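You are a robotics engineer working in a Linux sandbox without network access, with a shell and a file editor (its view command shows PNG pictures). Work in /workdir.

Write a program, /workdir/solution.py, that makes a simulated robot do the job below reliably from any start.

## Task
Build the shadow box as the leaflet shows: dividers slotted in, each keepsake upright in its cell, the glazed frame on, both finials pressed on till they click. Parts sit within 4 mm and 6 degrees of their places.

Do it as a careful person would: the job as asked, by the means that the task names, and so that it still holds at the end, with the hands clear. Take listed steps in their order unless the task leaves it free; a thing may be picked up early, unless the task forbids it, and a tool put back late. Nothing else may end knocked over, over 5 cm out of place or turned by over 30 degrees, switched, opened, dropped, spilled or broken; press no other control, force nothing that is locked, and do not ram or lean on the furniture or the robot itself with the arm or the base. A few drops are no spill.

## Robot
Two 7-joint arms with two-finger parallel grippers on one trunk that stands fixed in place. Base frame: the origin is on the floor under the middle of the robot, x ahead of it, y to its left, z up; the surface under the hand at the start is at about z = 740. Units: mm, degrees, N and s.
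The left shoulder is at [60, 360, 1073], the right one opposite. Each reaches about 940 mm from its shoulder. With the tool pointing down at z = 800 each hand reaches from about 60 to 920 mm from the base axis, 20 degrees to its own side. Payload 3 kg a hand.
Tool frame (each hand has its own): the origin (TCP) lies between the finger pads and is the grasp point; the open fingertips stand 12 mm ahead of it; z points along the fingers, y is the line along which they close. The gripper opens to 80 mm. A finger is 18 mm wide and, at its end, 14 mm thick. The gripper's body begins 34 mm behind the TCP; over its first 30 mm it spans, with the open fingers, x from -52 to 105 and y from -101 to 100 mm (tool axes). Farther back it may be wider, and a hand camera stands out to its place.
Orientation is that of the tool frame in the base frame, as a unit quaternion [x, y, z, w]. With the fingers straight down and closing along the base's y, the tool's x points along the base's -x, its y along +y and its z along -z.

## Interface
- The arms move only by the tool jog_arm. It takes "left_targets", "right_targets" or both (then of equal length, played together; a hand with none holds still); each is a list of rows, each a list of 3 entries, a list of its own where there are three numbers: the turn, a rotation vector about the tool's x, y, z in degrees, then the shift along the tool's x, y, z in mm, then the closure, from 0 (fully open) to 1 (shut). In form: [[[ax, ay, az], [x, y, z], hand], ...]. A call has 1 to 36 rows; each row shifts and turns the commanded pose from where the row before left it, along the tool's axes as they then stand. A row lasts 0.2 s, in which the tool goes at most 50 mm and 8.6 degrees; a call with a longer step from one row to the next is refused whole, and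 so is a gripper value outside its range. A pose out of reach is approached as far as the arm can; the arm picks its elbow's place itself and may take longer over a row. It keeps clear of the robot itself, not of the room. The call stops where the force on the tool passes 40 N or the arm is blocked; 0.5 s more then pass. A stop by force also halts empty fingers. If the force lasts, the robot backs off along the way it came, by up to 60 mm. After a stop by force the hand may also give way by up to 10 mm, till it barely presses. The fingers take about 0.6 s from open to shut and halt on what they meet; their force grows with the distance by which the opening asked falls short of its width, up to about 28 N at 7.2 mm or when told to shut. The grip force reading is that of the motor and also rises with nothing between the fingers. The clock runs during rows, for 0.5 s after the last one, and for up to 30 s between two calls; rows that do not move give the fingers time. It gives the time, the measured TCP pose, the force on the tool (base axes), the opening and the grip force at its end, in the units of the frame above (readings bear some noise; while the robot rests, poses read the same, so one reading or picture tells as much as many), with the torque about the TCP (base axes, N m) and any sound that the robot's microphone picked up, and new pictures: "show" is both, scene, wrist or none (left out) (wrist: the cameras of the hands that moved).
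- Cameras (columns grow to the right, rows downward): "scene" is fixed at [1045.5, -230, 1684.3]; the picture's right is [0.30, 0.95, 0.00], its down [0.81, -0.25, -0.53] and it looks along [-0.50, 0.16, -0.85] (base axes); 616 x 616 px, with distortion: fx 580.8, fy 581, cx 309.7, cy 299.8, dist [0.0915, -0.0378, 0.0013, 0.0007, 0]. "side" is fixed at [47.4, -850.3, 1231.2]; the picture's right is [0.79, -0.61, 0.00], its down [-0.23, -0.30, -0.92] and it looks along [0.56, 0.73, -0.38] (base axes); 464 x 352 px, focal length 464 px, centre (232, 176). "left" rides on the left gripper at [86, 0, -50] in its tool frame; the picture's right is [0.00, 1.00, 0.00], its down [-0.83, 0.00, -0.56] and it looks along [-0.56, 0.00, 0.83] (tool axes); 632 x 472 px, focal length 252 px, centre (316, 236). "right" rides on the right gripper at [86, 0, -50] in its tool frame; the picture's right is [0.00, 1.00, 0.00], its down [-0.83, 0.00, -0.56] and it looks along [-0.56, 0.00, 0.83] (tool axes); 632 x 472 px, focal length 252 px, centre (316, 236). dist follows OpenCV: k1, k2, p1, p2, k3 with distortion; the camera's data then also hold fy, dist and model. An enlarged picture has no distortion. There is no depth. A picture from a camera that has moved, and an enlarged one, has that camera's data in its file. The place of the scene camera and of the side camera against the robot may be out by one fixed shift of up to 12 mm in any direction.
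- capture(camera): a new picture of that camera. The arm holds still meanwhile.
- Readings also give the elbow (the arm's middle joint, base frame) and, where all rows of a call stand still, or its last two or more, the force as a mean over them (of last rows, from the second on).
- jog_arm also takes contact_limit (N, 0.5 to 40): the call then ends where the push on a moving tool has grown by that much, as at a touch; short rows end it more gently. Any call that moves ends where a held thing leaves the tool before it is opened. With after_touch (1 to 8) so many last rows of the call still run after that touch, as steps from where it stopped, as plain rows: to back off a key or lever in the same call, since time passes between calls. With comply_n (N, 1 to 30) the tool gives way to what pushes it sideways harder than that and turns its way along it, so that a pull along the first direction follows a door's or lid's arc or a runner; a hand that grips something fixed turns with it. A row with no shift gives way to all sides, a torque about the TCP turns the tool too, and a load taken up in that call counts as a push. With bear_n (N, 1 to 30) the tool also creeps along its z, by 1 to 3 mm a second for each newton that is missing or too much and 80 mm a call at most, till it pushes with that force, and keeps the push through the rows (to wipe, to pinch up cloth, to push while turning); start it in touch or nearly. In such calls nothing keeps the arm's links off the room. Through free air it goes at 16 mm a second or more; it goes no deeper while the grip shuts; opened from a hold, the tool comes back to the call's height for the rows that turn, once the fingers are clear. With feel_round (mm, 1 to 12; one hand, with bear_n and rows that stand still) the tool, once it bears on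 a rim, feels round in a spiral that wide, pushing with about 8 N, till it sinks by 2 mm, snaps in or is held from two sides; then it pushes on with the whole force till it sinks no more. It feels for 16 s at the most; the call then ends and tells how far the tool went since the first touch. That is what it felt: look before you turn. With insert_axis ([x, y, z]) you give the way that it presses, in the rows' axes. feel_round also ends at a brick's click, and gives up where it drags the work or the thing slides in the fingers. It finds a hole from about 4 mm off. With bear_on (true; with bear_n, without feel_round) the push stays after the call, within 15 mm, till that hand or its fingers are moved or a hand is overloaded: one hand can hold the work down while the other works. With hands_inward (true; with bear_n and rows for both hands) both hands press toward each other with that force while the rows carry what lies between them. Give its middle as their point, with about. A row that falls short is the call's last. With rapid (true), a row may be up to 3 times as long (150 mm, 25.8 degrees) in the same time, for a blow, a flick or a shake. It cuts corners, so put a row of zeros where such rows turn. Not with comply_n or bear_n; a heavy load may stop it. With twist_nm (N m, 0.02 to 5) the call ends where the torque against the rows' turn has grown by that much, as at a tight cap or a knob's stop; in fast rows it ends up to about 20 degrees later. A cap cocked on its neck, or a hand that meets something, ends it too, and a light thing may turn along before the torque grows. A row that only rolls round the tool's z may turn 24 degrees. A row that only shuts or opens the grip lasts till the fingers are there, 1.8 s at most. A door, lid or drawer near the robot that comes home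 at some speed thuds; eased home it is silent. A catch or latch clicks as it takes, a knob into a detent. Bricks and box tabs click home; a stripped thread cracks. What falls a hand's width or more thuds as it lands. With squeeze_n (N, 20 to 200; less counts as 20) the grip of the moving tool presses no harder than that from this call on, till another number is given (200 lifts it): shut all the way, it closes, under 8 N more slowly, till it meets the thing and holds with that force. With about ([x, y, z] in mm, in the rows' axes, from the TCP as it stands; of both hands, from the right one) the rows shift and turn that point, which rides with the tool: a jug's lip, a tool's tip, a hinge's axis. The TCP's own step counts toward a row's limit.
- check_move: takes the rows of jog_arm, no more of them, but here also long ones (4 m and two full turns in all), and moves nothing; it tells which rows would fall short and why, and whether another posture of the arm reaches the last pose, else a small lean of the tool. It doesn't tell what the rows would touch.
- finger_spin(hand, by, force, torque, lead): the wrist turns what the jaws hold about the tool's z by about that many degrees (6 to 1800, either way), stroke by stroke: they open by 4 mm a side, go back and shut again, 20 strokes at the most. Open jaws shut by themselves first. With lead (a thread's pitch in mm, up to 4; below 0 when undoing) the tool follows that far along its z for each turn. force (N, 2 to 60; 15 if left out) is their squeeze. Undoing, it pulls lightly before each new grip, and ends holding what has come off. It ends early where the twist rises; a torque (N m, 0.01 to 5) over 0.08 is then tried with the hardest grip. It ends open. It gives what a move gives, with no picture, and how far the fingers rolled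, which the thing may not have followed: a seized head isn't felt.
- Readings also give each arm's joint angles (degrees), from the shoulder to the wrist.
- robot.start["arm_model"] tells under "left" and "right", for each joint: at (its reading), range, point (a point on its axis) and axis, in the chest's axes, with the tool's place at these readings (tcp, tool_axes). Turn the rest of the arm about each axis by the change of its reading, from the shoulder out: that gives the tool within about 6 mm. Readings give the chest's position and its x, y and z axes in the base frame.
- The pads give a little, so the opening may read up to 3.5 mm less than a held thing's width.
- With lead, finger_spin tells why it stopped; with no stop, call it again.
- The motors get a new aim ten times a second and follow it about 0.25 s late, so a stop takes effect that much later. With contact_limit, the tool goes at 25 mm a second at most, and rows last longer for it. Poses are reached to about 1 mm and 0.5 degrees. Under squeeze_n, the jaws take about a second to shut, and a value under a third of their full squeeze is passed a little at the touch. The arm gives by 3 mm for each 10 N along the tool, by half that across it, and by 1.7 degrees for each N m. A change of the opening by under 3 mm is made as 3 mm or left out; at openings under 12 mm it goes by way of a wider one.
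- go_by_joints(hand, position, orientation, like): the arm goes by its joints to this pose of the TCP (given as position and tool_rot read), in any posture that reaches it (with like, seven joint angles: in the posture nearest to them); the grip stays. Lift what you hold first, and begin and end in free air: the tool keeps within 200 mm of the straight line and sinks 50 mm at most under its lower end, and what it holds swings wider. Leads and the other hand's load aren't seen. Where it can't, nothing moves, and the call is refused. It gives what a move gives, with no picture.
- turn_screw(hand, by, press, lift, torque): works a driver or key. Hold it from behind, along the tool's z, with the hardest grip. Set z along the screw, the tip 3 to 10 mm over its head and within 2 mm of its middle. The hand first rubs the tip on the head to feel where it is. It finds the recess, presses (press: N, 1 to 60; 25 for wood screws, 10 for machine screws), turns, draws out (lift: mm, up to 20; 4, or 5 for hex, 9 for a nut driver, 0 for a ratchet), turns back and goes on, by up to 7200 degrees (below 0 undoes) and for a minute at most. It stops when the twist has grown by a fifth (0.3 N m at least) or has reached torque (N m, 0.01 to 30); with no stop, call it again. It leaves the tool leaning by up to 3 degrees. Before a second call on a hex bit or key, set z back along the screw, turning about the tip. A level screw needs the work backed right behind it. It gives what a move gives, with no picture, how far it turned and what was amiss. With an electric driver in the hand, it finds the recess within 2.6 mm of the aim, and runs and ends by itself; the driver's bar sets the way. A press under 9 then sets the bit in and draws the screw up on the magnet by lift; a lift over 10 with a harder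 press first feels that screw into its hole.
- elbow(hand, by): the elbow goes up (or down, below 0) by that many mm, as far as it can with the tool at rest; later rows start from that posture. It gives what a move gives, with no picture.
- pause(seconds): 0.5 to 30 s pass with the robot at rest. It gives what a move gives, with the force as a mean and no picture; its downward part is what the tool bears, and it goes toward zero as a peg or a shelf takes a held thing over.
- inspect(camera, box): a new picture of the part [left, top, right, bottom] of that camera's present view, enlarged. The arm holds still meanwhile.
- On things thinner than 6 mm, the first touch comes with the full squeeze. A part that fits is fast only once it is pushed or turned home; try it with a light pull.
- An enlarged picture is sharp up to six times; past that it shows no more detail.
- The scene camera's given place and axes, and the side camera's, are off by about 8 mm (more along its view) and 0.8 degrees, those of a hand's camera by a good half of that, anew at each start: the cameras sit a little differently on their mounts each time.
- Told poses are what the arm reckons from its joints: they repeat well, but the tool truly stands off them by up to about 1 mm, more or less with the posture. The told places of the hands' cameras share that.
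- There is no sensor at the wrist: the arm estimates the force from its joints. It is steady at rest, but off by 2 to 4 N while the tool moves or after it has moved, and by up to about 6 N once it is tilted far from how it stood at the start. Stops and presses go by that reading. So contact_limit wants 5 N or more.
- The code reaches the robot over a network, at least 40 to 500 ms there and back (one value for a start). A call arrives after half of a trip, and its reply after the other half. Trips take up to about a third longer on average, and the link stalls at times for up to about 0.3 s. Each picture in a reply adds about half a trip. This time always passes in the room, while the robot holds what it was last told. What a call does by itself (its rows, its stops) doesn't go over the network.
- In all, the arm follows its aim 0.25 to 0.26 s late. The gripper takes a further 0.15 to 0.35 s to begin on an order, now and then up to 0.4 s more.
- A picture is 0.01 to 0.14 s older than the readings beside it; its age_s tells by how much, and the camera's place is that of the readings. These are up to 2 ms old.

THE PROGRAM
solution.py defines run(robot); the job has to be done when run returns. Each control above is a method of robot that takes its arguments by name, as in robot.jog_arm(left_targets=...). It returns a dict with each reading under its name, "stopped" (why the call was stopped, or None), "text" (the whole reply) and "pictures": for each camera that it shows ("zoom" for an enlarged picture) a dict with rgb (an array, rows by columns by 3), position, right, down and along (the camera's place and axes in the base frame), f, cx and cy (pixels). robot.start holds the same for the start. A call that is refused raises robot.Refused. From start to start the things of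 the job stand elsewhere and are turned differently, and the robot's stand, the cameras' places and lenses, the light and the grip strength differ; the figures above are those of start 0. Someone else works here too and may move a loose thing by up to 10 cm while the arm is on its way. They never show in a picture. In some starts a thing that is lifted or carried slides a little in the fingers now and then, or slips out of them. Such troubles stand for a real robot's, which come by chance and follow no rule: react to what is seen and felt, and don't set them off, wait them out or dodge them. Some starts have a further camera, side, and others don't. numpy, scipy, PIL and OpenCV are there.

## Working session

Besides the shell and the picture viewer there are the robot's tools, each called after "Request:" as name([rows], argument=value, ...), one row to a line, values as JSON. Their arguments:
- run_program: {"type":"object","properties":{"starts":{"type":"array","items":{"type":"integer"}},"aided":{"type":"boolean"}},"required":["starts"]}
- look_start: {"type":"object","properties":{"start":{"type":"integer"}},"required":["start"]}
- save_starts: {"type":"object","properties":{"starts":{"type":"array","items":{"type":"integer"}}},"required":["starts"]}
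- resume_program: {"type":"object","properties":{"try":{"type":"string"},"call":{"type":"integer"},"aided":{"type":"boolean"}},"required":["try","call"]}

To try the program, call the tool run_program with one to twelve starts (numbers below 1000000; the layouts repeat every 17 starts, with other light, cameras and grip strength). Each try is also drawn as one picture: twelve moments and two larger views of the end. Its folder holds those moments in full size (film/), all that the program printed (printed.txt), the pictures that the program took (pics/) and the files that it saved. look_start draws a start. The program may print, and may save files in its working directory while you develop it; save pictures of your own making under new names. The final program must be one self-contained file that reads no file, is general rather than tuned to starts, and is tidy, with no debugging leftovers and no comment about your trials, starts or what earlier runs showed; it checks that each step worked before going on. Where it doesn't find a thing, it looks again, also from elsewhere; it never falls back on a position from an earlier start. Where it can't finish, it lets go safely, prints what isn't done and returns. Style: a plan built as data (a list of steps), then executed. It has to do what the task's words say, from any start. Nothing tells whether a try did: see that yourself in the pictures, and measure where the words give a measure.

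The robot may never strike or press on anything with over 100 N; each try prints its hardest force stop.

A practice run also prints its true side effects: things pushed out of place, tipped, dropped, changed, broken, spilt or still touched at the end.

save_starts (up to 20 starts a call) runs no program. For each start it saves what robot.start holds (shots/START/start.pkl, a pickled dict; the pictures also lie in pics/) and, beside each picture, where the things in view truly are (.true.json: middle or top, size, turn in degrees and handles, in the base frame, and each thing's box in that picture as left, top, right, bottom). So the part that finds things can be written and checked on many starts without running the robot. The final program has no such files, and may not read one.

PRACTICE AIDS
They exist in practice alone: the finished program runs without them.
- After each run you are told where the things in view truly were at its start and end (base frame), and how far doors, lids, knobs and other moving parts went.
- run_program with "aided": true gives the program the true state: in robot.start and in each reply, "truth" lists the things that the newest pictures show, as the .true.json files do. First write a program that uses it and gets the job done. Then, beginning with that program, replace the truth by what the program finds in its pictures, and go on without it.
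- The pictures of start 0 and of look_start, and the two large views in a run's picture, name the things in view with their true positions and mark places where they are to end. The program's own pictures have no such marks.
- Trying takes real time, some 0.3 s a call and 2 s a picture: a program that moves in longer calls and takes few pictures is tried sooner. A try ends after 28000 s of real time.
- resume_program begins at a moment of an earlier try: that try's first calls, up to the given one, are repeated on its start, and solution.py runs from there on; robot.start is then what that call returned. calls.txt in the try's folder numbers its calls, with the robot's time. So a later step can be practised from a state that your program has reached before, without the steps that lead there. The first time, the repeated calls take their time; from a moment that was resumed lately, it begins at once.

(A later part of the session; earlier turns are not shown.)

```bash
cd /workdir; ls; ls src dev runs; wc -l src/*; cat src/p0_head.py src/p2_geometry.py
```

```text
dev
pics
runs
shots
solution.py
src
start0
truth_all.txt
view
dev:
base.py
cal.pkl
data.py
e1.py
e10.py
e11.py
e2.py
e3.py
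e4.py
e5.py
e6.py
e7.py
e8.py
e9.py
fitcase.py
m_left.npy
m_right.npy
meas.py
mont.py
t1.py
t_case.py
t_col.py
t_geo.py
t_v.py
wb.pkl

runs:
002_start1
003_start1
004_start1
005_start1
006_start1
007_start1
008_start1
009_start1
010_start1
011_start1
012_start20
012_start23
012_start33
013_start37
013_start40
013_start41
013_start42
013_start43
013_start44
013_start45
013_start46
013_start47
013_start49
013_start50

src:
p0_head.py
p2_geometry.py
p3_vision.py
   10 src/p0_head.py
   76 src/p2_geometry.py
  214 src/p3_vision.py
  300 total
import itertools
import math
from dataclasses import dataclass

import cv2
import numpy as np
from scipy.ndimage import uniform_filter1d
from scipy.optimize import minimize
from scipy.spatial.transform import Rotation

# ---------------------------------------------------------------- geometry

X, Y, Z = np.eye(3)


def unit(vector):
    return np.asarray(vector, float) / max(np.linalg.norm(vector), 1e-9)


def turn(vector):
    """The rotation matrix of a rotation vector in degrees."""
    return cv2.Rodrigues(np.radians(np.asarray(vector, float)))[0]


def angle_between(a, b):
    return math.degrees(math.acos(np.clip(unit(a) @ unit(b), -1, 1)))


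def swing(a, b):
    """The rotation vector that takes direction a to direction b by the shortest way."""
    axis = np.cross(a, b)
    return (unit(axis) if np.linalg.norm(axis) > 1e-9 else X) * angle_between(a, b)


def wrapped(angle, middle=0.0, period=360.0):
    return (angle - middle + period / 2) % period - period / 2 + middle


def corners(xs, ys, zs):
    return np.array(list(itertools.product(xs, ys, zs)), float)


class Pose:
    """A rigid placement. Calling it maps points, `@` chains two of them."""

    def __init__(self, p=(0, 0, 0), R=np.eye(3)):
        self.p, self.R = np.array(p, float), R

    @classmethod
    def level(cls, x, y, z, yaw):
        return cls((x, y, z), turn(Z * yaw))

    def __call__(self, points):
        return np.asarray(points, float) @ self.R.T + self.p

    def __matmul__(self, other):
        return Pose(self(other.p), self.R @ other.R)

    @property
    def inverse(self):
        return Pose(-self.p @ self.R, self.R.T)

    @property
    def yaw(self):
        return math.degrees(math.atan2(self.R[1, 0], self.R[0, 0]))

    @property
    def tilt(self):
        return angle_between(self.R[:, 2], Z)

    def shifted(self, shift):
        return Pose(self.p + shift, self.R)

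    def at_height(self, z):
        return Pose((*self.p[:2], z), self.R)

    def nudged(self, change):
        """Shifted (first three numbers) and turned (last three) in its own axes."""
        return self @ Pose(change[:3], turn(change[3:]))


def pointing_down(yaw=0.0, lean=0.0):
    """Tool axes with the fingers down; with lean they point ahead, away from the camera's side."""
    return turn(Z * yaw) @ turn(Y * -lean) @ np.diag([-1.0, 1.0, -1.0])
```

```bash
cd /workdir; cat src/p3_vision.py; cat dev/data.py dev/t_case.py; cat dev/base.py
```

```text
# ---------------------------------------------------------------- pictures


def ramp(values, zero, one):
    return np.clip((values - zero) / (one - zero), 0, 1)


def fill_hull(image, pixels, value):
    hull = cv2.convexHull(np.clip(pixels * 16, -1e6, 1e6).round().astype(np.int32))
    cv2.fillConvexPoly(image, hull, value, shift=4)


class View:
    """A picture of a hand's camera, together with where that hand stood."""

    def __init__(self, picture, arm):
        self.arm, self.tool, self.opening = arm, arm.measured, arm.opening
        u, _, v = np.linalg.svd(np.stack([picture[k] for k in ('right', 'down', 'along')], 1))
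        self.told = Pose(picture['position'], u @ v)
        self.f = picture['f']
        self.centre = np.array([picture['cx'], picture['cy']]) - 0.5
        self.raw = cv2.GaussianBlur(picture['rgb'].astype(np.float32), (0, 0), 0.7)
        self.size = np.array(self.raw.shape[1::-1])

    @property
    def camera(self):
        return self.told @ self.arm.mount

    @property
    def rgb(self):
        return self.raw * self.arm.white_balance

    def project(self, points, camera=None):
        seen = (camera or self.camera).inverse(points)
        return seen[..., :2] / np.maximum(seen[..., 2:], 1.0) * self.f + self.centre

    def sample(self, image, pixels):
        """The image's values at these pixels; NaN outside it."""
        rows = pixels.reshape(len(pixels), -1, 2).astype(np.float32)
        values = cv2.remap(image.astype(np.float32), rows, None, cv2.INTER_LINEAR, borderValue=(np.nan,) * 4)
        return values.reshape(pixels.shape[:-1] + image.shape[2:])

    def clear_of(self, hulls=()):
        """1 where neither the gripper nor one of these convex bodies is in the way, else NaN."""
        clear = np.ones(self.raw.shape[:2], np.float32)
        inner = self.opening / 2 - 1
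        fingers = [[*corners((-10, 10), (side * inner, side * (inner + 17)), (-6, 13)),
                    *corners((-13, 13), (side * (inner + 8), side * (inner + 52)), (-36,))]
                   for side in (-1, 1)]
        palm = corners((-52, 24), (-101, 101), (-34, -40))
        for hull in [*map(self.tool, fingers), self.tool(palm), *hulls]:
            if self.camera.inverse(hull)[:, 2].max() > 1:
                fill_hull(clear, self.project(hull), np.nan)
        return clear

    def surroundings(self, distance):
        """The typical brightness within some 40 mm of each pixel, for things at this distance."""
        shrink = min(1.0, distance / self.f / 4)
        small = cv2.resize(self.raw.max(2), None, fx=shrink, fy=shrink, interpolation=cv2.INTER_AREA)
        return cv2.resize(cv2.medianBlur(small.astype(np.uint8), 21).astype(np.float32), tuple(self.size))


# ---------------------------------------------------------------- straight-edged things


def box_edges(half, heights, eye, inward=False):
    """The four edges of an upright box that bound it as seen from `eye`: (start, end, outward)."""
    edges = []
    for across, side in itertools.product((0, 1), (-1, 1)):
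        out, along = np.eye(3)[across] * side, np.eye(3)[1 - across]
        faces_eye = (eye @ out > half[across]) != inward
        middle = out * half[across] + Z * heights[0 if faces_eye else 1]
        reach = along * half[1 - across] * (0.8 if inward else 0.9)
        edges.append((middle - reach, middle + reach, -out if inward else out))
    return edges


class EdgePoints:
    """Points of a model's edges, each with the pixel where a view shows that edge."""

    def __init__(self, view, pose, edges, tint, reach):
        start, end, outward = (np.array(part)[:, None] for part in zip(*edges))
        points = start + (end - start) * np.linspace(0, 1, 30)[:, None]
        pixels = view.project(pose(points))
        along = view.project(pose(points + (end - start) * 1e-3)) - pixels
        normals = along[..., ::-1] * (-1, 1) / (np.linalg.norm(along, axis=2, keepdims=True) + 1e-9)
        normals *= np.sign(((view.project(pose(points + outward)) - pixels) * normals).sum(2))[..., None]
        scale = view.f / np.linalg.norm(pose(points) - view.camera.p, axis=2)
        steps = np.linspace(-1, 1, 41) * np.maximum(reach * scale, 2.5)[..., None]
        rays = pixels[:, :, None] + normals[:, :, None] * steps[..., None]
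        width = np.maximum(steps[..., 1:2, None] - steps[..., :1, None], 0.75) * normals[:, :, None]
        image = view.rgb * view.clear_of()[..., None]
        before, after = view.sample(image, rays - width), view.sample(image, rays + width)
        change = np.nan_to_num(before - after)
        fall = change @ tint if reach > 2 else np.linalg.norm(change, axis=3) / 1.7
        light = np.nan_to_num(before + after).mean(3) / 2
        contrast = fall / (light + 25)
        votes = uniform_filter1d(np.minimum(contrast, 0.6), 9 if reach > 2 else 3, axis=1)
        best = np.clip(votes.argmax(2), 1, 39)[..., None]
        near = np.abs(np.arange(41) - best) * (steps[..., 1:2] - steps[..., :1]) <= 1.6
        weights = (np.maximum(fall, 0) * light) ** 2 * near + 1e-9
        offsets = (weights * steps).sum(2) / weights.sum(2)
        self.visible = np.isfinite(view.sample(image, pixels)[..., 0])
        found = self.visible & (np.take_along_axis(contrast, best, 2)[..., 0] > 0.025)
        self.view, self.points, self.normals = view, points[found], normals[found]
        self.pixels = (pixels + normals * offsets[..., None])[found]
        self.scale = scale[found]

    def errors(self, pose, camera=None):
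        """By how many mm each point misses its edge."""
        gap = self.view.project(pose(self.points), camera) - self.pixels
        return (gap * self.normals).sum(1) / self.scale


def least_squares(errors, start, leeway, tolerance):
    """Robust Gauss-Newton; `leeway` is how far each number is expected to lie from zero."""
    x, leeway = np.array(start, float), np.array(leeway, float)
    for _ in range(5):
        r = errors(x)
        J = np.stack([(errors(x + step) - r) / 1e-3 for step in np.eye(len(x)) * 1e-3], 1)
        weighted = J.T / (1 + (r / tolerance) ** 2) ** 2 / 8
        x -= np.linalg.solve(weighted @ J + np.diag(leeway ** -2), weighted @ r + x / leeway ** 2)
    return x


def narrowing(reach):
    return [r for r in (14, 9, 5, 3) if r <= reach] + [1.8, 1.2, 1.2]


def agreement(found, errors):
    """The share of the visible edge points that lie where the model has them."""
    return (np.abs(errors) < 0.6).sum() / max(sum(f.visible.sum() for f in found), 30)


def fit_edges(kind, pose, views, reach, leeway=(20, 20, 0.01, 0.01, 0.01, 10)):
    """The pose near this one that lays the kind's edges on those in the views, and how well."""
    change = np.zeros(6)
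    for span in narrowing(reach):
        now = pose.nudged(change)
        found = [EdgePoints(v, now, kind.edges(now.inverse(v.camera.p)), kind.tint, span) for v in views]

        def errors(x):
            return np.concatenate([f.errors(pose.nudged(x)) for f in found])

        change = least_squares(errors, change, leeway, span / 2.5)
    return pose.nudged(change), agreement(found, errors(change))


def calibrate(arm, case, views):
    """Find the camera's true seat on the hand from views of the empty case; gives the case's pose."""
    case, x = case.at_height(MAT_Z), np.zeros(12)
    leeway = [4, 4, 8, 0.5, 0.5, 0.5, 30, 30, 0.5, 0.01, 0.01, 10]
    for span in [14, *narrowing(14)]:
        arm.mount, now = Pose().nudged(x[:6]), case.nudged(x[6:])
        found = [EdgePoints(v, now, CASE.edges(now.inverse(v.camera.p), empty=True), CASE.tint, span)
                 for v in views]

        def errors(y):
            return np.concatenate([f.errors(case.nudged(y[6:]), f.view.told.nudged(y[:6])) for f in found])

        x = least_squares(errors, x, leeway, span / 2.5)
    arm.mount = Pose().nudged(x[:6])
    return case.nudged(x[6:]), agreement(found, errors(x))


# ---------------------------------------------------------------- searching the table


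class Map:
    """A horizontal grid onto which views are laid, to look for shapes by their true size."""

    def __init__(self, low, high, step):
        self.step = step
        axes = [np.arange(a, b, step) for a, b in zip(low, high)]
        self.xy = np.stack(np.meshgrid(*axes, indexing='ij'), -1)

    def lay(self, view, image, z):
        points = np.dstack([self.xy, np.full(self.xy.shape[:2], z)])
        return view.sample(image, view.project(points))

    def stencil(self, radius, yaw=0.0):
        """The coordinates, in axes turned by yaw, of the cells round a point."""
        span = np.arange(-math.ceil(radius / self.step), math.ceil(radius / self.step) + 1) * self.step
        return np.stack(np.meshgrid(span, span, indexing='ij'), -1) @ turn(Z * yaw)[:2, :2]

    @staticmethod
    def mean_under(layers, shape):
        """At each cell, the layers' mean under the shape, and how much of the shape they saw."""
        kernel = (shape / shape.sum()).astype(np.float32)
        total = cv2.filter2D(np.nansum(layers, 0), -1, kernel, borderType=cv2.BORDER_CONSTANT)
        seen = cv2.filter2D(np.isfinite(layers).sum(0).astype(np.float32), -1, kernel,
                            borderType=cv2.BORDER_CONSTANT)
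        return total / np.maximum(seen, 0.8), seen

    def peaks(self, score, count, apart):
        score = score.copy()
        for _ in range(count):
            cell = np.unravel_index(score.argmax(), score.shape)
            yield float(score[cell]), cell
            score[np.linalg.norm(self.xy - self.xy[cell], axis=2) < apart] = -np.inf


def seek_outline(grid, layers, half, band, yaws, count=1):
    """Best places (score, x, y, yaw) of a rectangular band that stands out from what is beside it."""
    scores = []
    for yaw in yaws:
        depth = (np.array(half) - np.abs(grid.stencil(math.hypot(*half) + 20, yaw))).min(2)
        on = grid.mean_under(layers, (depth >= 0) & (depth <= band))[0]
        flanks = [(depth < -5) & (depth > -16), (depth > band + 12) & (depth < band + 30)]
        scores.append(on - np.max([grid.mean_under(layers, f)[0] for f in flanks if f.any()], 0))
    best = np.argmax(scores, 0)
    return [(score, *grid.xy[cell], yaws[best[cell]]) for score, cell in grid.peaks(np.max(scores, 0), count, 3 * min(half) ** 0.5 + 14)]


import pickle, glob, numpy as np, cv2
STARTS = [37, 40, 41, 50, 42, 43, 44, 45, 46, 47, 49]
def load(s, run='013'):
    L = pickle.load(open(f'/workdir/runs/{run}_start{s}/log.pkl', 'rb'))
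    for k, v in L.items():
        if k != 'T': v['pic']['rgb'] = cv2.imdecode(v['pic'].pop('png'), 1)
    return L
def sheet(path, ims, cols, w, labels=None, flip=True):
    out = []
    for k, i in enumerate(ims):
        i = np.ascontiguousarray(i[::-1, ::-1] if flip else i)
        if i.ndim == 2: i = np.dstack([i] * 3)
        i = cv2.resize(np.clip(i, 0, 255).astype(np.uint8), (w, round(w * i.shape[0] / i.shape[1])), interpolation=cv2.INTER_AREA)
        if labels: cv2.putText(i, str(labels[k]), (2, 11), 0, 0.38, (255, 255, 0), 1)
        out.append(i)
    H = max(i.shape[0] for i in out); out = [np.pad(i, ((0, H - i.shape[0]), (0, 0), (0, 0))) for i in out]
    while len(out) % cols: out.append(out[0] * 0)
    cv2.imwrite(path, np.vstack([np.hstack(out[k:k + cols]) for k in range(0, len(out), cols)])[:, :, ::-1])
import sys, time; sys.path.insert(0,'dev')
from data import *
exec(''.join(open(f'src/{n}.py').read() for n in ('p0_head','p2_geometry','p3_vision')))
np.set_printoptions(suppress=True,precision=2,linewidth=200)
MAT_Z=748.0
class CASE:
    tint=(-1/3,)*3
    def edges(eye,empty=False):
        return box_edges((109,97),(0,34),eye)+(box_edges((97,85),(6,34),eye,True) if empty else [])
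class A:
    def __init__(s): s.mount=Pose(); s.white_balance=np.ones(3,np.float32)
def view(e,arms):
    a=arms[e['hand']]; p=e['pic']; a.opening=e['width']
    R=np.stack([p['right'],p['down'],p['along']],1); C=Pose((86,0,-50),np.array([[0,1,0],[-.8290,0,-.5592],[-.5592,0,.8290]]).T)
    a.measured=Pose(p['position'],R)@C.inverse
    return View(p,a)
if __name__=='__main__':
  ims=[]; out={}
  for s in STARTS:
    L=load(s); arms={'left':A(),'right':A()}
    sv=[view(L[k],arms) for k in L if k.startswith('sv')]
    t=time.time(); grid=Map((200,-650),(900,650),4)
    layers=[grid.lay(v,ramp(v.rgb.max(2)/np.median(v.rgb.max(2)),0.75,0.45)*v.clear_of(),MAT_Z+25) for v in sv]
    c=seek_outline(grid,layers,(109,97),12,range(0,180,4),2)
    tr=[t for t in L['T'].values() if 'case' in t['name']][0]; C=np.array(tr['centre'][:2])-turn(Z*tr['yaw'])[:2,1]*9.5
    print(s,np.array(c[0]),round(c[1][0],2),'true',C,tr['yaw'],'%.1fs'%(time.time()-t))
    for h in arms:
        t=time.time()
        vs=[view(L[f'cal{k}_{h}'],arms) for k in range(5)]
        P,q=calibrate(arms[h],Pose.level(c[0][1],c[0][2],MAT_Z,c[0][3]),vs)
        m=arms[h].mount
        per=[fit_edges(CASE,P,[v],3) for v in vs]
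        print('   ',h,P.p-[*C,748],round(wrapped(P.yaw-tr['yaw'],0,180),2),'q',round(q,2),'mount',m.p,np.degrees(cv2.Rodrigues(m.R)[0].ravel()),'perview',np.array([np.linalg.norm(a.p-P.p) for a,b in per]),np.array([b for a,b in per]),'%.1fs'%(time.time()-t))
        out[s,h]=(m.p,m.R,P.p,P.R)
    ims.append(sv[0].rgb*np.nan_to_num(sv[0].clear_of(),nan=.4)[...,None])
  pickle.dump(out,open('dev/cal.pkl','wb'))
  sheet('view/a.png',ims[:6],3,600)
import json, math, pickle, time
import numpy as np, cv2
from scipy.spatial.transform import Rotation as Rot
np.set_printoptions(suppress=True)
R0 = np.diag([-1.0, 1.0, -1.0])
def rz(a): return Rot.from_euler('z', a, degrees=True).as_matrix()
def down(yaw=0.0, pitch=0.0, roll=0.0):
    return rz(yaw) @ Rot.from_euler('y', -pitch, degrees=True).as_matrix() @ Rot.from_euler('x', roll, degrees=True).as_matrix() @ R0
def swing_twist(R, h):
    z = R[:, 2]; ax = np.cross([0, 0, -1.0], z); s = np.linalg.norm(ax)
    sw = ax / s * math.atan2(s, -z[2]) if s > 1e-9 else np.zeros(3)
    T = Rot.from_rotvec(-sw).as_matrix() @ R @ R0.T
    yaw = math.degrees(math.atan2(T[1, 0], T[0, 0])); mid = 65 if h == 'right' else -65
    return sw, (yaw - mid + 180) % 360 - 180 + mid

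class Bot:
    def __init__(s, robot):
        s.r = robot; s.last = robot.start; s.grip = {'left': 0.0, 'right': 0.0}; s.n = 0; s.log = []
        s.cmd = {h: s.pose(h) for h in ('left', 'right')}
    def pose(s, h):
        return np.array(s.last[h + '_position'], float), Rot.from_quat(s.last[h + '_tool_rot']).as_matrix()
    def rows(s, h, p, R, grip=None, step=45.0, astep=8.0):
        p0, Ra = s.cmd[h]
        g = s.grip[h] if grip is None else grip
        s0, y0 = swing_twist(Ra, h); s1, y1 = swing_twist(R, h)
        n = max(1, math.ceil(max(np.linalg.norm(p - p0) / step, math.hypot(np.degrees(np.linalg.norm(s1 - s0)), y1 - y0) * 1.05 / astep)))
        out = []; Ri = Ra
        for i in range(1, n + 1):
            Rn = Rot.from_rotvec(s0 + (s1 - s0) * i / n).as_matrix() @ rz(y0 + (y1 - y0) * i / n) @ R0
            out.append([list(np.degrees(Rot.from_matrix(Ri.T @ Rn).as_rotvec())), list(Ri.T @ (p - p0) / n), g]); Ri = Rn
        return out
    def jog(s, h, rows, **k):
        for i in range(0, len(rows), 36):
            s.last = s.r.jog_arm(**{h + '_targets': [[[float(a) for a in r[0]], [float(a) for a in r[1]], float(r[2])] for r in rows[i:i + 36]]}, **k)
            p, R = s.cmd[h]
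            for r in rows[i:i + 36]:
                p = p + R @ r[1]; R = R @ Rot.from_rotvec(r[0], degrees=True).as_matrix()
            s.cmd[h] = (p, R)
            extra = [l for l in s.last['text'].split('\n') if not l.startswith(('left_', 'right_', 'chest', 'time_s', 'stops so')) and 'joints allow' not in l]
            if extra: print('   >>', [e[:150] for e in extra])
            if s.last['stopped'] or np.linalg.norm(s.pose(h)[0] - p) > 12:
                s.cmd[h] = s.pose(h); break
        s.grip[h] = rows[-1][2]
        return s.last
    def say(s, h, tag=''):
        p, R = s.cmd[h]; q, Q = s.pose(h)
        print(tag, h, 'cmd', np.round(p, 1), 'err', np.round(q - p, 1), 'rot', np.round(np.degrees(Rot.from_matrix(Q @ R.T).as_rotvec()), 2), 'F', s.last[h + '_ft_force'], 'w', s.last[h + '_gripper_width'], s.last[h + '_finger_force'], 't', s.last['time_s'])
    def move(s, h, p, R=None, grip=None, step=45.0, astep=8.0, **k):
        p = np.array(p, float)
        if R is None: R = s.cmd[h][1]
        s.jog(h, s.rows(h, p, R, grip, step, astep), **k)
        s.say(h)
        return s.last
    def hand(s, h, width, **k):
        s.jog(h, [[[0, 0, 0], [0, 0, 0], 1 - width / 80]], **k); s.say(h, 'grip')
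    def shot(s, cam, name, box=None):
        r = s.r.inspect(camera=cam, box=[int(b) for b in box]) if box is not None else s.r.capture(camera=cam)
        p = r['pictures']['zoom' if box is not None else cam]
        cv2.imwrite(name + '.png', p['rgb'][:, :, ::-1])
        pickle.dump({'pic': p, 'truth': r.get('truth'), 'pose': {h: s.pose(h) for h in ('left', 'right')}, 'last': {k: v for k, v in s.last.items() if k != 'pictures'}}, open(name + '.pkl', 'wb'))
        return p

def project(p, X):
    d = np.asarray(X, float) - p['position']
    z = d @ p['along']
    return np.stack([p['cx'] + p['f'] * (d @ p['right']) / z, p['cy'] + p['f'] * (d @ p['down']) / z], -1)
```

```bash
cd /workdir; cat dev/t_col.py; cat dev/t_geo.py; cat dev/e11.py; sed -n 1,40p truth_all.txt
```

```text
exec(open('dev/t_case.py').read().split("if __name__")[0])
cal=pickle.load(open('dev/cal.pkl','rb'))
M={'bottle':[('green',[(13.5,0),(13.5,13),(7,17)]),('green2',[(7,17),(7,25)])],
'face':[('silver',[(18,0),(18,9.5),(17,11)]),('white',[(16.3,11),(16.3,11.1)])],
'reel':[('tan',[(14,0),(14,3.5)]),('red',[(12.5,3.5),(12.5,21.5)]),('tan',[(14,21.5),(14,25)])],
'thimble':[('blue',[(10.5,0),(9,18),(5,22)])],
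'rose':[('leaf',[(13,0),(13,3)]),('pink',[(13,3),(16.5,9),(16.5,14),(10,17.5)])],
'toadstool':[('stem',[(12.5,0),(11.5,3)]),('stem',[(7,3),(7,11)]),('orange',[(7,11),(16.5,12),(16.5,18),(12,23),(6,26)])],
'nest':[('brown',[(15,0),(19,5),(19,13)]),('egg',[(8,13),(8,19),(4,24)])],
'knob':[('foot',[(11,0),(11,2),(6,3)]),('foot',[(6,3),(6,9)]),('purple',[(6,9),(15,10),(15,17),(8,22),(4,23)])],
'cog':[('teeth',[(18.5,0),(18.5,4)]),('gold',[(7.5,4),(7.5,12)])],
'finial':[('black',[(7.5,0),(7.5,8),(7,12),(2,17)])]}
a=np.linspace(0,2*np.pi,32,endpoint=False)
def rings(pr): return np.vstack([np.c_[r*np.cos(a),r*np.sin(a),z+0*a] for r,z in pr])
def hsv(v,dist):
    rgb=v.rgb; H=cv2.cvtColor(rgb,cv2.COLOR_RGB2HSV)
    return np.dstack([H[...,0],(rgb.max(2)-rgb.min(2))/(rgb.max(2)+8),np.log2((rgb.max(2)+4)/(v.surroundings(dist)+4))])
S={}; WB={}
for s in STARTS:
    L=load(s); arms={'left':A(),'right':A()}
    tr=[t for t in L['T'].values() if 'case' in t['name']][0]; C=np.array(tr['centre'][:2])-turn(Z*tr['yaw'])[:2,1]*9.5
    for h in arms:
        arms[h].mount=Pose(*cal[s,h][:2]); P=Pose(*cal[s,h][2:])
        g=Map((-160,-160),(160,160),4); pts=np.dstack([g.xy,0*g.xy[...,0]]); ring=(np.abs(g.xy)-(109,97)).max(2)>15
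        c=np.vstack([(lambda v:v.sample(v.raw,v.project(P(pts)))[ring])(view(L[f'cal{k}_{h}'],arms)) for k in range(5)])
        c=np.nanmedian(c/c.mean(1,keepdims=True),0); arms[h].white_balance=(1/c).astype(np.float32); WB[s,h]=arms[h].white_balance
    off=np.r_[P.p[:2]-C,0]
    for k,t in L['T'].items():
        n=k.rstrip('0123456789')
        if n not in M or t['tilt']>2: continue
        base=np.array([*t['centre'][:2],t['foot_top_z'][0]])+off
        for j in ('_0','_1','_2','sv'):
          for e in ([L[k+j]] if j!='sv' else [L[q] for q in L if q.startswith('sv')]):
            v=view(e,arms); im=np.zeros(v.raw.shape[:2],np.uint8)
            for i,(p,pr) in enumerate(M[n]): fill_hull(im,v.project(rings(pr)+base),i+1)
            F=hsv(v,np.linalg.norm(v.camera.p-base)); ok=np.isfinite(v.clear_of())
            for i,(p,pr) in enumerate(M[n]):
                m=cv2.erode((im==i+1).astype(np.uint8),np.ones((13,13) if j!='sv' else (3,3)))>0; m&=ok
                if m.sum()>15: S.setdefault((p,j=='sv'),[]).append(F[m][np.random.randint(0,m.sum(),200)])
            if j!='sv' and n=='thimble':
                m=cv2.dilate(im,np.ones((41,41)))==0; S.setdefault(('bg748' if base[2]>745 else 'bg740',False),[]).append(F[m][np.random.randint(0,m.sum(),200)])
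pickle.dump(WB,open('dev/wb.pkl','wb')); print(np.array([WB[s,h] for s in STARTS[:5] for h in arms]).T)
for (p,sv),x in sorted(S.items()):
    x=np.vstack(x); h0=np.degrees(np.angle(np.exp(1j*np.radians(x[:,0])).mean())); x[:,0]=wrapped(x[:,0],h0)
    q=np.percentile(x,[4,16,50,84,96],axis=0)
    print(f'{p:8s}','sv' if sv else '  ','H',q[:,0].round(),'S',q[:,1],'L',q[:,2])
exec(open('dev/t_case.py').read().split("if __name__")[0])
G=np.array([109,97,34,97,85,6,31.0,0])
def mk(g):
    return lambda eye,empty=False: box_edges(g[:2],(g[7],g[2]),eye)+(box_edges(g[3:5],(g[5],g[6]),eye,True) if empty else [])
S={}
for s in STARTS:
    L=load(s); arms={'left':A(),'right':A()}
    tr=[t for t in L['T'].values() if 'case' in t['name']][0]; C=np.array(tr['centre'][:2])-turn(Z*tr['yaw'])[:2,1]*9.5
    for h in arms: S[s,h]=(arms[h],Pose.level(*C,748,tr['yaw']),[view(L[f'cal{k}_{h}'],arms) for k in range(5)])
for it in range(3):
    CASE.edges=mk(G); H=np.zeros((8,8)); b=np.zeros(8); qs=[]; out={}
    for key,(arm,P0,vs) in S.items():
        P,q=calibrate(arm,P0,vs); qs.append(q); out[key]=(arm.mount.p,arm.mount.R,P.p,P.R)
        if it==2: print(key,P.p-P0.p,round(P.yaw-P0.yaw,2),'q',round(q,2),arm.mount.p,np.degrees(cv2.Rodrigues(arm.mount.R)[0].ravel()),np.array([np.linalg.norm(fit_edges(CASE,P,[v],3)[0].p-P.p) for v in vs]))
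        rows=[];rs=[]
        for v in vs:
            eye=P.inverse(v.camera.p)
            for j in range(8):
                f=EdgePoints(v,P,[mk(G)(eye,True)[j]],CASE.tint,1.8)
                if len(f.points)<5: continue
                r=f.errors(P); J=[]
                for k in range(8):
                    d=np.eye(8)[k]*1e-2; sh=np.mean(mk(G+d)(eye,True)[j][:2],0)-np.mean(mk(G)(eye,True)[j][:2],0)
                    J.append((f.errors(P@Pose(sh))-r)/1e-2)
                for k in range(10):
                    d=np.eye(12)[[0,1,2,3,4,5,6,7,8,11][k]]*1e-3
                    J.append((f.errors(P.nudged(d[6:]),v.camera.nudged(d[:6]))-r)/1e-3)
                rows.append(np.stack(J,1)); rs.append(r)
        J=np.vstack(rows); r=np.concatenate(rs); w=1/(1+(r/.6)**2)**2
        N=(J.T*w)@J; g=(J.T*w)@r; N[16,16]+=30*.25/.3**2; g[16]+=30*.25/.3**2*(P.p[2]-748)
        K=N[:8,8:]@np.linalg.inv(N[8:,8:]); H+=N[:8,:8]-K@N[8:,:8]; b+=g[:8]-K@g[8:]
    pri=np.array([0,0,1e5,0,0,0,0,0.]); pri[:2]=0
    G=G-np.linalg.solve(H+np.diag(pri)+np.eye(8),b); print(G,np.mean(qs),np.sqrt(np.diag(np.linalg.inv(H+np.diag(pri))))*3)
pickle.dump(out,open('dev/cal.pkl','wb'))
import io, contextlib
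CAM = np.array([86.0, 0, -50])
def still(b, h, n=1, **k):
    b.jog(h, [[[0, 0, 0], [0, 0, 0], b.grip[h]]] * n, **k)
LOG = {}
def save(b, name, r, cam, h):
    p = dict(r['pictures'][cam]); p['png'] = cv2.imencode('.png', p.pop('rgb'))[1]
    LOG[name] = {'pic': p, 'truth': r.get('truth'), 'hand': h, 'pose': b.pose(h), 'width': b.last[h + '_gripper_width'], 'other': b.pose('left' if h == 'right' else 'right')}
def view_pose(target, R, ang, dist, side=0):
    a = math.radians(ang)
    return np.array(target) - R @ (CAM + dist * np.array([-math.sin(a), side, math.cos(a)]))
def zoom(b, h, name, pts):
    p, R = b.pose(h); pic = dict(position=p + R @ CAM, right=R[:, 1], down=R @ [-.829, 0, -.559], along=R @ [-.559, 0, .829], f=252, cx=316, cy=236)
    uv = project(pic, pts); lo, hi = uv.min(0), uv.max(0); w = min(632, max(106, hi[0] - lo[0], (hi[1] - lo[1]) * 632 / 472)); size = np.array([w, w * 472 / 632])
    lo = np.clip((lo + hi) / 2 - size / 2, 0, [632, 472] - size)
    save(b, name, b.r.inspect(camera=h, box=[int(v) for v in (*lo, *(lo + size))]), 'zoom', h)
def box(C, yaw, sx, sy, z0, z1):
    return np.array([C + rz(yaw) @ [x * sx, y * sy, z] for x in (-1, 1) for y in (-1, 1) for z in (z0, z1)])
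def gather(robot):
    b = Bot(robot)
    T = {}
    def note(tr):
        for t in tr:
            if not any(u['name'] == t['name'] and np.linalg.norm(np.subtract(u['centre'], t['centre'])) < 5 for u in T.values()): T[t['name'].split()[-1] + str(len(T))] = t
    note(robot.start['truth'])
    for k, (yl, yr) in enumerate([(340, -110), (110, -340)]):
        order = [('left', yl), ('right', yr)] if k == 0 else [('right', yr), ('left', yl)]
        for h, y in order:
            b.move(h, [460, y, 1020], down(0, -15)); still(b, h)
        for h, y in order:
            r = robot.capture(camera=h); save(b, f'sv{k}_{h}', r, h, h); note(r['truth'])
    c = [t for t in T.values() if 'case' in t['name']][0]; a = math.radians(c['yaw'])
    C = np.array([c['centre'][0] + 9.5 * math.sin(a), c['centre'][1] - 9.5 * math.cos(a), 770])
    b.move('left', [C[0] - 150, C[1] + 10, 950], down(0, 25)); still(b, 'left')
    save(b, 'leaf', robot.capture(camera='left'), 'left', 'left')
    save(b, 'leafz', robot.inspect(camera='left', box=[198, 236, 434, 412]), 'zoom', 'left')
    b.move('left', [450, 400, 980], down())
    for h, s in (('right', 1), ('left', -1)):
        for k, (yaw, pitch, ang, dist) in enumerate([(-45, 0, 25, 270), (0, -15, 28, 250), (0, 18, 22, 260), (60, 0, 22, 250), (125, 0, 22, 270)]):
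            R = down(yaw * s, pitch); p = view_pose(C, R, ang, dist)
            p[0] = min(p[0], C[0] + 10, 690)
            b.move(h, p, R); still(b, h)
            zoom(b, h, f'cal{k}_{h}', box(C, c['yaw'], 125, 125, -22, 12))
        for key, t in T.items():
            P = np.array(t['centre'], float)
            if (P[1] > 0) != (h == 'left') or 'case' in key: continue
            if 'divider' in key:
                if t['size'][0] > 190 and P[0] > min(u['centre'][0] for u in T.values() if 'teal' in u['name']): continue
                b.move(h, [P[0], P[1] + 20 * s, 930], down(90 * s, -15)); still(b, h)
                save(b, f'{key}_0', robot.capture(camera=h), h, h)
            elif 'frame' in key:
                b.move(h, [min(P[0], 700), P[1], 950], down(0, -15)); still(b, h)
                zoom(b, h, f'{key}_0', box(P, t['yaw'], 125, 115, -6, 6))
            else:
                for k, (d, pitch) in enumerate([((35, 0, 120), -15), ((0, 75, 100), 0), ((0, -75, 100), 0)]):
                    b.move(h, P + d, down(0, pitch)); still(b, h)
                    if k == 0: save(b, f'{key}_w', robot.capture(camera=h), h, h)
                    zoom(b, h, f'{key}_{k}', box(P, 0, 26, 26, -8, 8))
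        b.move(h, [450, -400 * s, 980], down())
    LOG['T'] = T
def run(robot):
    out = io.StringIO()
    try:
        with contextlib.redirect_stdout(out): gather(robot)
    finally:
        pickle.dump(LOG, open('log.pkl', 'wb')); open('out.txt', 'w').write(out.getvalue())
    print('\n'.join(l[:110] for l in out.getvalue().split('\n') if '>>' in l)[:400])
== start 0 [628.8, 279.5, 995.9] [619.3, -308.2, 1024.3] [-0.001, 1.0, 0.0, 0.0] [-0.1, -0.0, 1072.9] [1.0, 0.0004, 0.0] ['scene', 'right', 'left', 'side'] [1045.5 -230.  1684.3]
    black finial             [565.0, -189.0, 756.0] [15.0, 15.0, 17.0] 158.0 0 [748.0, 765.0] {}
    blue thimble             [466.0, 247.0, 759.0] [21.0, 21.0, 22.0] 77.0 0 [748.0, 770.0] {}
    glazed gold frame        [601.0, -415.0, 754.0] [222.0, 198.0, 12.0] 90.0 0 [748.0, 760.0] {}
    gold cog                 [421.0, -127.0, 751.0] [37.0, 37.0, 12.0] 123.0 15 [738.0, 763.0] {}
    long teal divider        [644.0, 220.0, 766.0] [200.0, 4.0, 27.0] -90.0 0 [753.0, 780.0] {}
    long teal divider        [678.0, 220.0, 766.0] [200.0, 4.0, 27.0] -90.0 0 [753.0, 780.0] {}
    orange toadstool         [552.0, 320.0, 761.0] [33.0, 33.0, 26.0] 178.0 0 [748.0, 774.0] {}
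    pink cast rose           [492.0, -105.0, 757.0] [33.0, 33.0, 18.0] 73.0 0 [748.0, 765.0] {}
    purple china knob        [441.0, -229.0, 759.0] [30.0, 30.0, 23.0] 149.0 0 [748.0, 771.0] {}
    red cotton reel          [448.0, 124.0, 760.0] [28.0, 28.0, 25.0] -81.0 0 [748.0, 773.0] {}
    shadow box case          [650.0, -50.0, 774.0] [218.0, 213.0, 53.0] -90.0 0 [748.0, 801.0] {}
    short yellow divider     [712.0, 220.0, 766.0] [176.0, 4.0, 27.0] -90.0 0 [753.0, 780.0] {}
    short yellow divider     [746.0, 220.0, 766.0] [176.0, 4.0, 27.0] -90.0 0 [753.0, 780.0] {}
    small brown nest         [426.0, 45.0, 757.0] [38.0, 38.0, 24.0] -133.0 31 [733.0, 781.0] {}
    tiny green ink bottle    [471.0, 337.0, 760.0] [27.0, 27.0, 25.0] -143.0 0 [748.0, 773.0] {}
    white watch face         [521.0, 180.0, 753.0] [36.0, 36.0, 11.0] -175.0 0 [748.0, 759.0] {}
== start 1 [651.5, 226.9, 1046.1] [634.6, -217.8, 1024.9] [0.0, 1.0, 0.0, 0.0] [0.0, 0.1, 1073.0] [1.0, 0.0004, 0.0] ['scene', 'right', 'left', 'side'] [ 206.4 -663.9 1526.3]
    black finial             [453.0, 17.0, 756.0] [15.0, 15.0, 17.0] -131.0 0 [748.0, 765.0] {}
    blue thimble             [389.0, 28.0, 759.0] [21.0, 21.0, 22.0] -169.0 0 [748.0, 770.0] {}
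    glazed gold frame        [610.0, -275.0, 754.0] [222.0, 198.0, 12.0] -90.0 0 [748.0, 760.0] {}
    gold cog                 [378.0, -136.0, 752.0] [37.0, 37.0, 12.0] -122.0 20 [738.0, 766.0] {}
    long teal divider        [594.0, 270.0, 766.0] [200.0, 4.0, 27.0] -90.0 0 [753.0, 780.0] {}
    long teal divider        [628.0, 270.0, 766.0] [200.0, 4.0, 27.0] -90.0 0 [753.0, 780.0] {}
    orange toadstool         [467.0, 349.0, 761.0] [33.0, 33.0, 26.0] -180.0 0 [748.0, 774.0] {}
    pink cast rose           [450.0, -300.0, 757.0] [33.0, 33.0, 18.0] -153.0 0 [748.0, 765.0] {}
    purple china knob        [404.0, -210.0, 759.0] [30.0, 30.0, 23.0] -6.0 0 [748.0, 771.0] {}
    red cotton reel          [440.0, -70.0, 760.0] [28.0, 28.0, 25.0] -90.0 0 [748.0, 773.0] {}
    shadow box case          [599.0, 0.0, 774.0] [218.0, 213.0, 53.0] -90.0 0 [748.0, 801.0] {}
    short yellow divider     [662.0, 270.0, 766.0] [176.0, 4.0, 27.0] -90.0 0 [753.0, 780.0] {}
    short yellow divider     [696.0, 270.0, 766.0] [176.0, 4.0, 27.0] -90.0 0 [753.0, 780.0] {}
    small brown nest         [402.0, 116.0, 760.0] [38.0, 38.0, 24.0] 145.0 0 [748.0, 772.0] {}
    tiny green ink bottle    [465.0, 394.0, 760.0] [27.0, 27.0, 25.0] -85.0 0 [748.0, 773.0] {}
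    white watch face         [478.0, 160.0, 753.0] [36.0, 36.0, 11.0] -177.0 0 [748.0, 759.0] {}
== start 2 [614.1, 264.9, 1036.7] [598.0, -315.0, 1027.7] [-0.001, 1.0, 0.0, 0.0] [-0.1, -0.1, 1072.9] [1.0, 0.0, 0.0] ['scene', 'right', 'left', 'side'] [ 235.8 -653.8 1562.1]
    black finial             [437.0, -275.0, 756.0] [15.0, 15.0, 17.0] 143.0 0 [748.0, 765.0] {}
    blue thimble             [372.0, 206.0, 751.0] [21.0, 21.0, 22.0] -144.0 0 [740.0, 762.0] {}
    glazed gold frame        [610.0, -275.0, 754.0] [222.0, 198.0, 12.0] -90.0 0 [748.0, 760.0] {}
    gold cog                 [440.0, 70.0, 754.0] [37.0, 37.0, 12.0] -90.0 0 [748.0, 760.0] {}
    long teal divider        [594.0, 270.0, 766.0] [200.0, 4.0, 27.0] -90.0 0 [753.0, 780.0] {}
```

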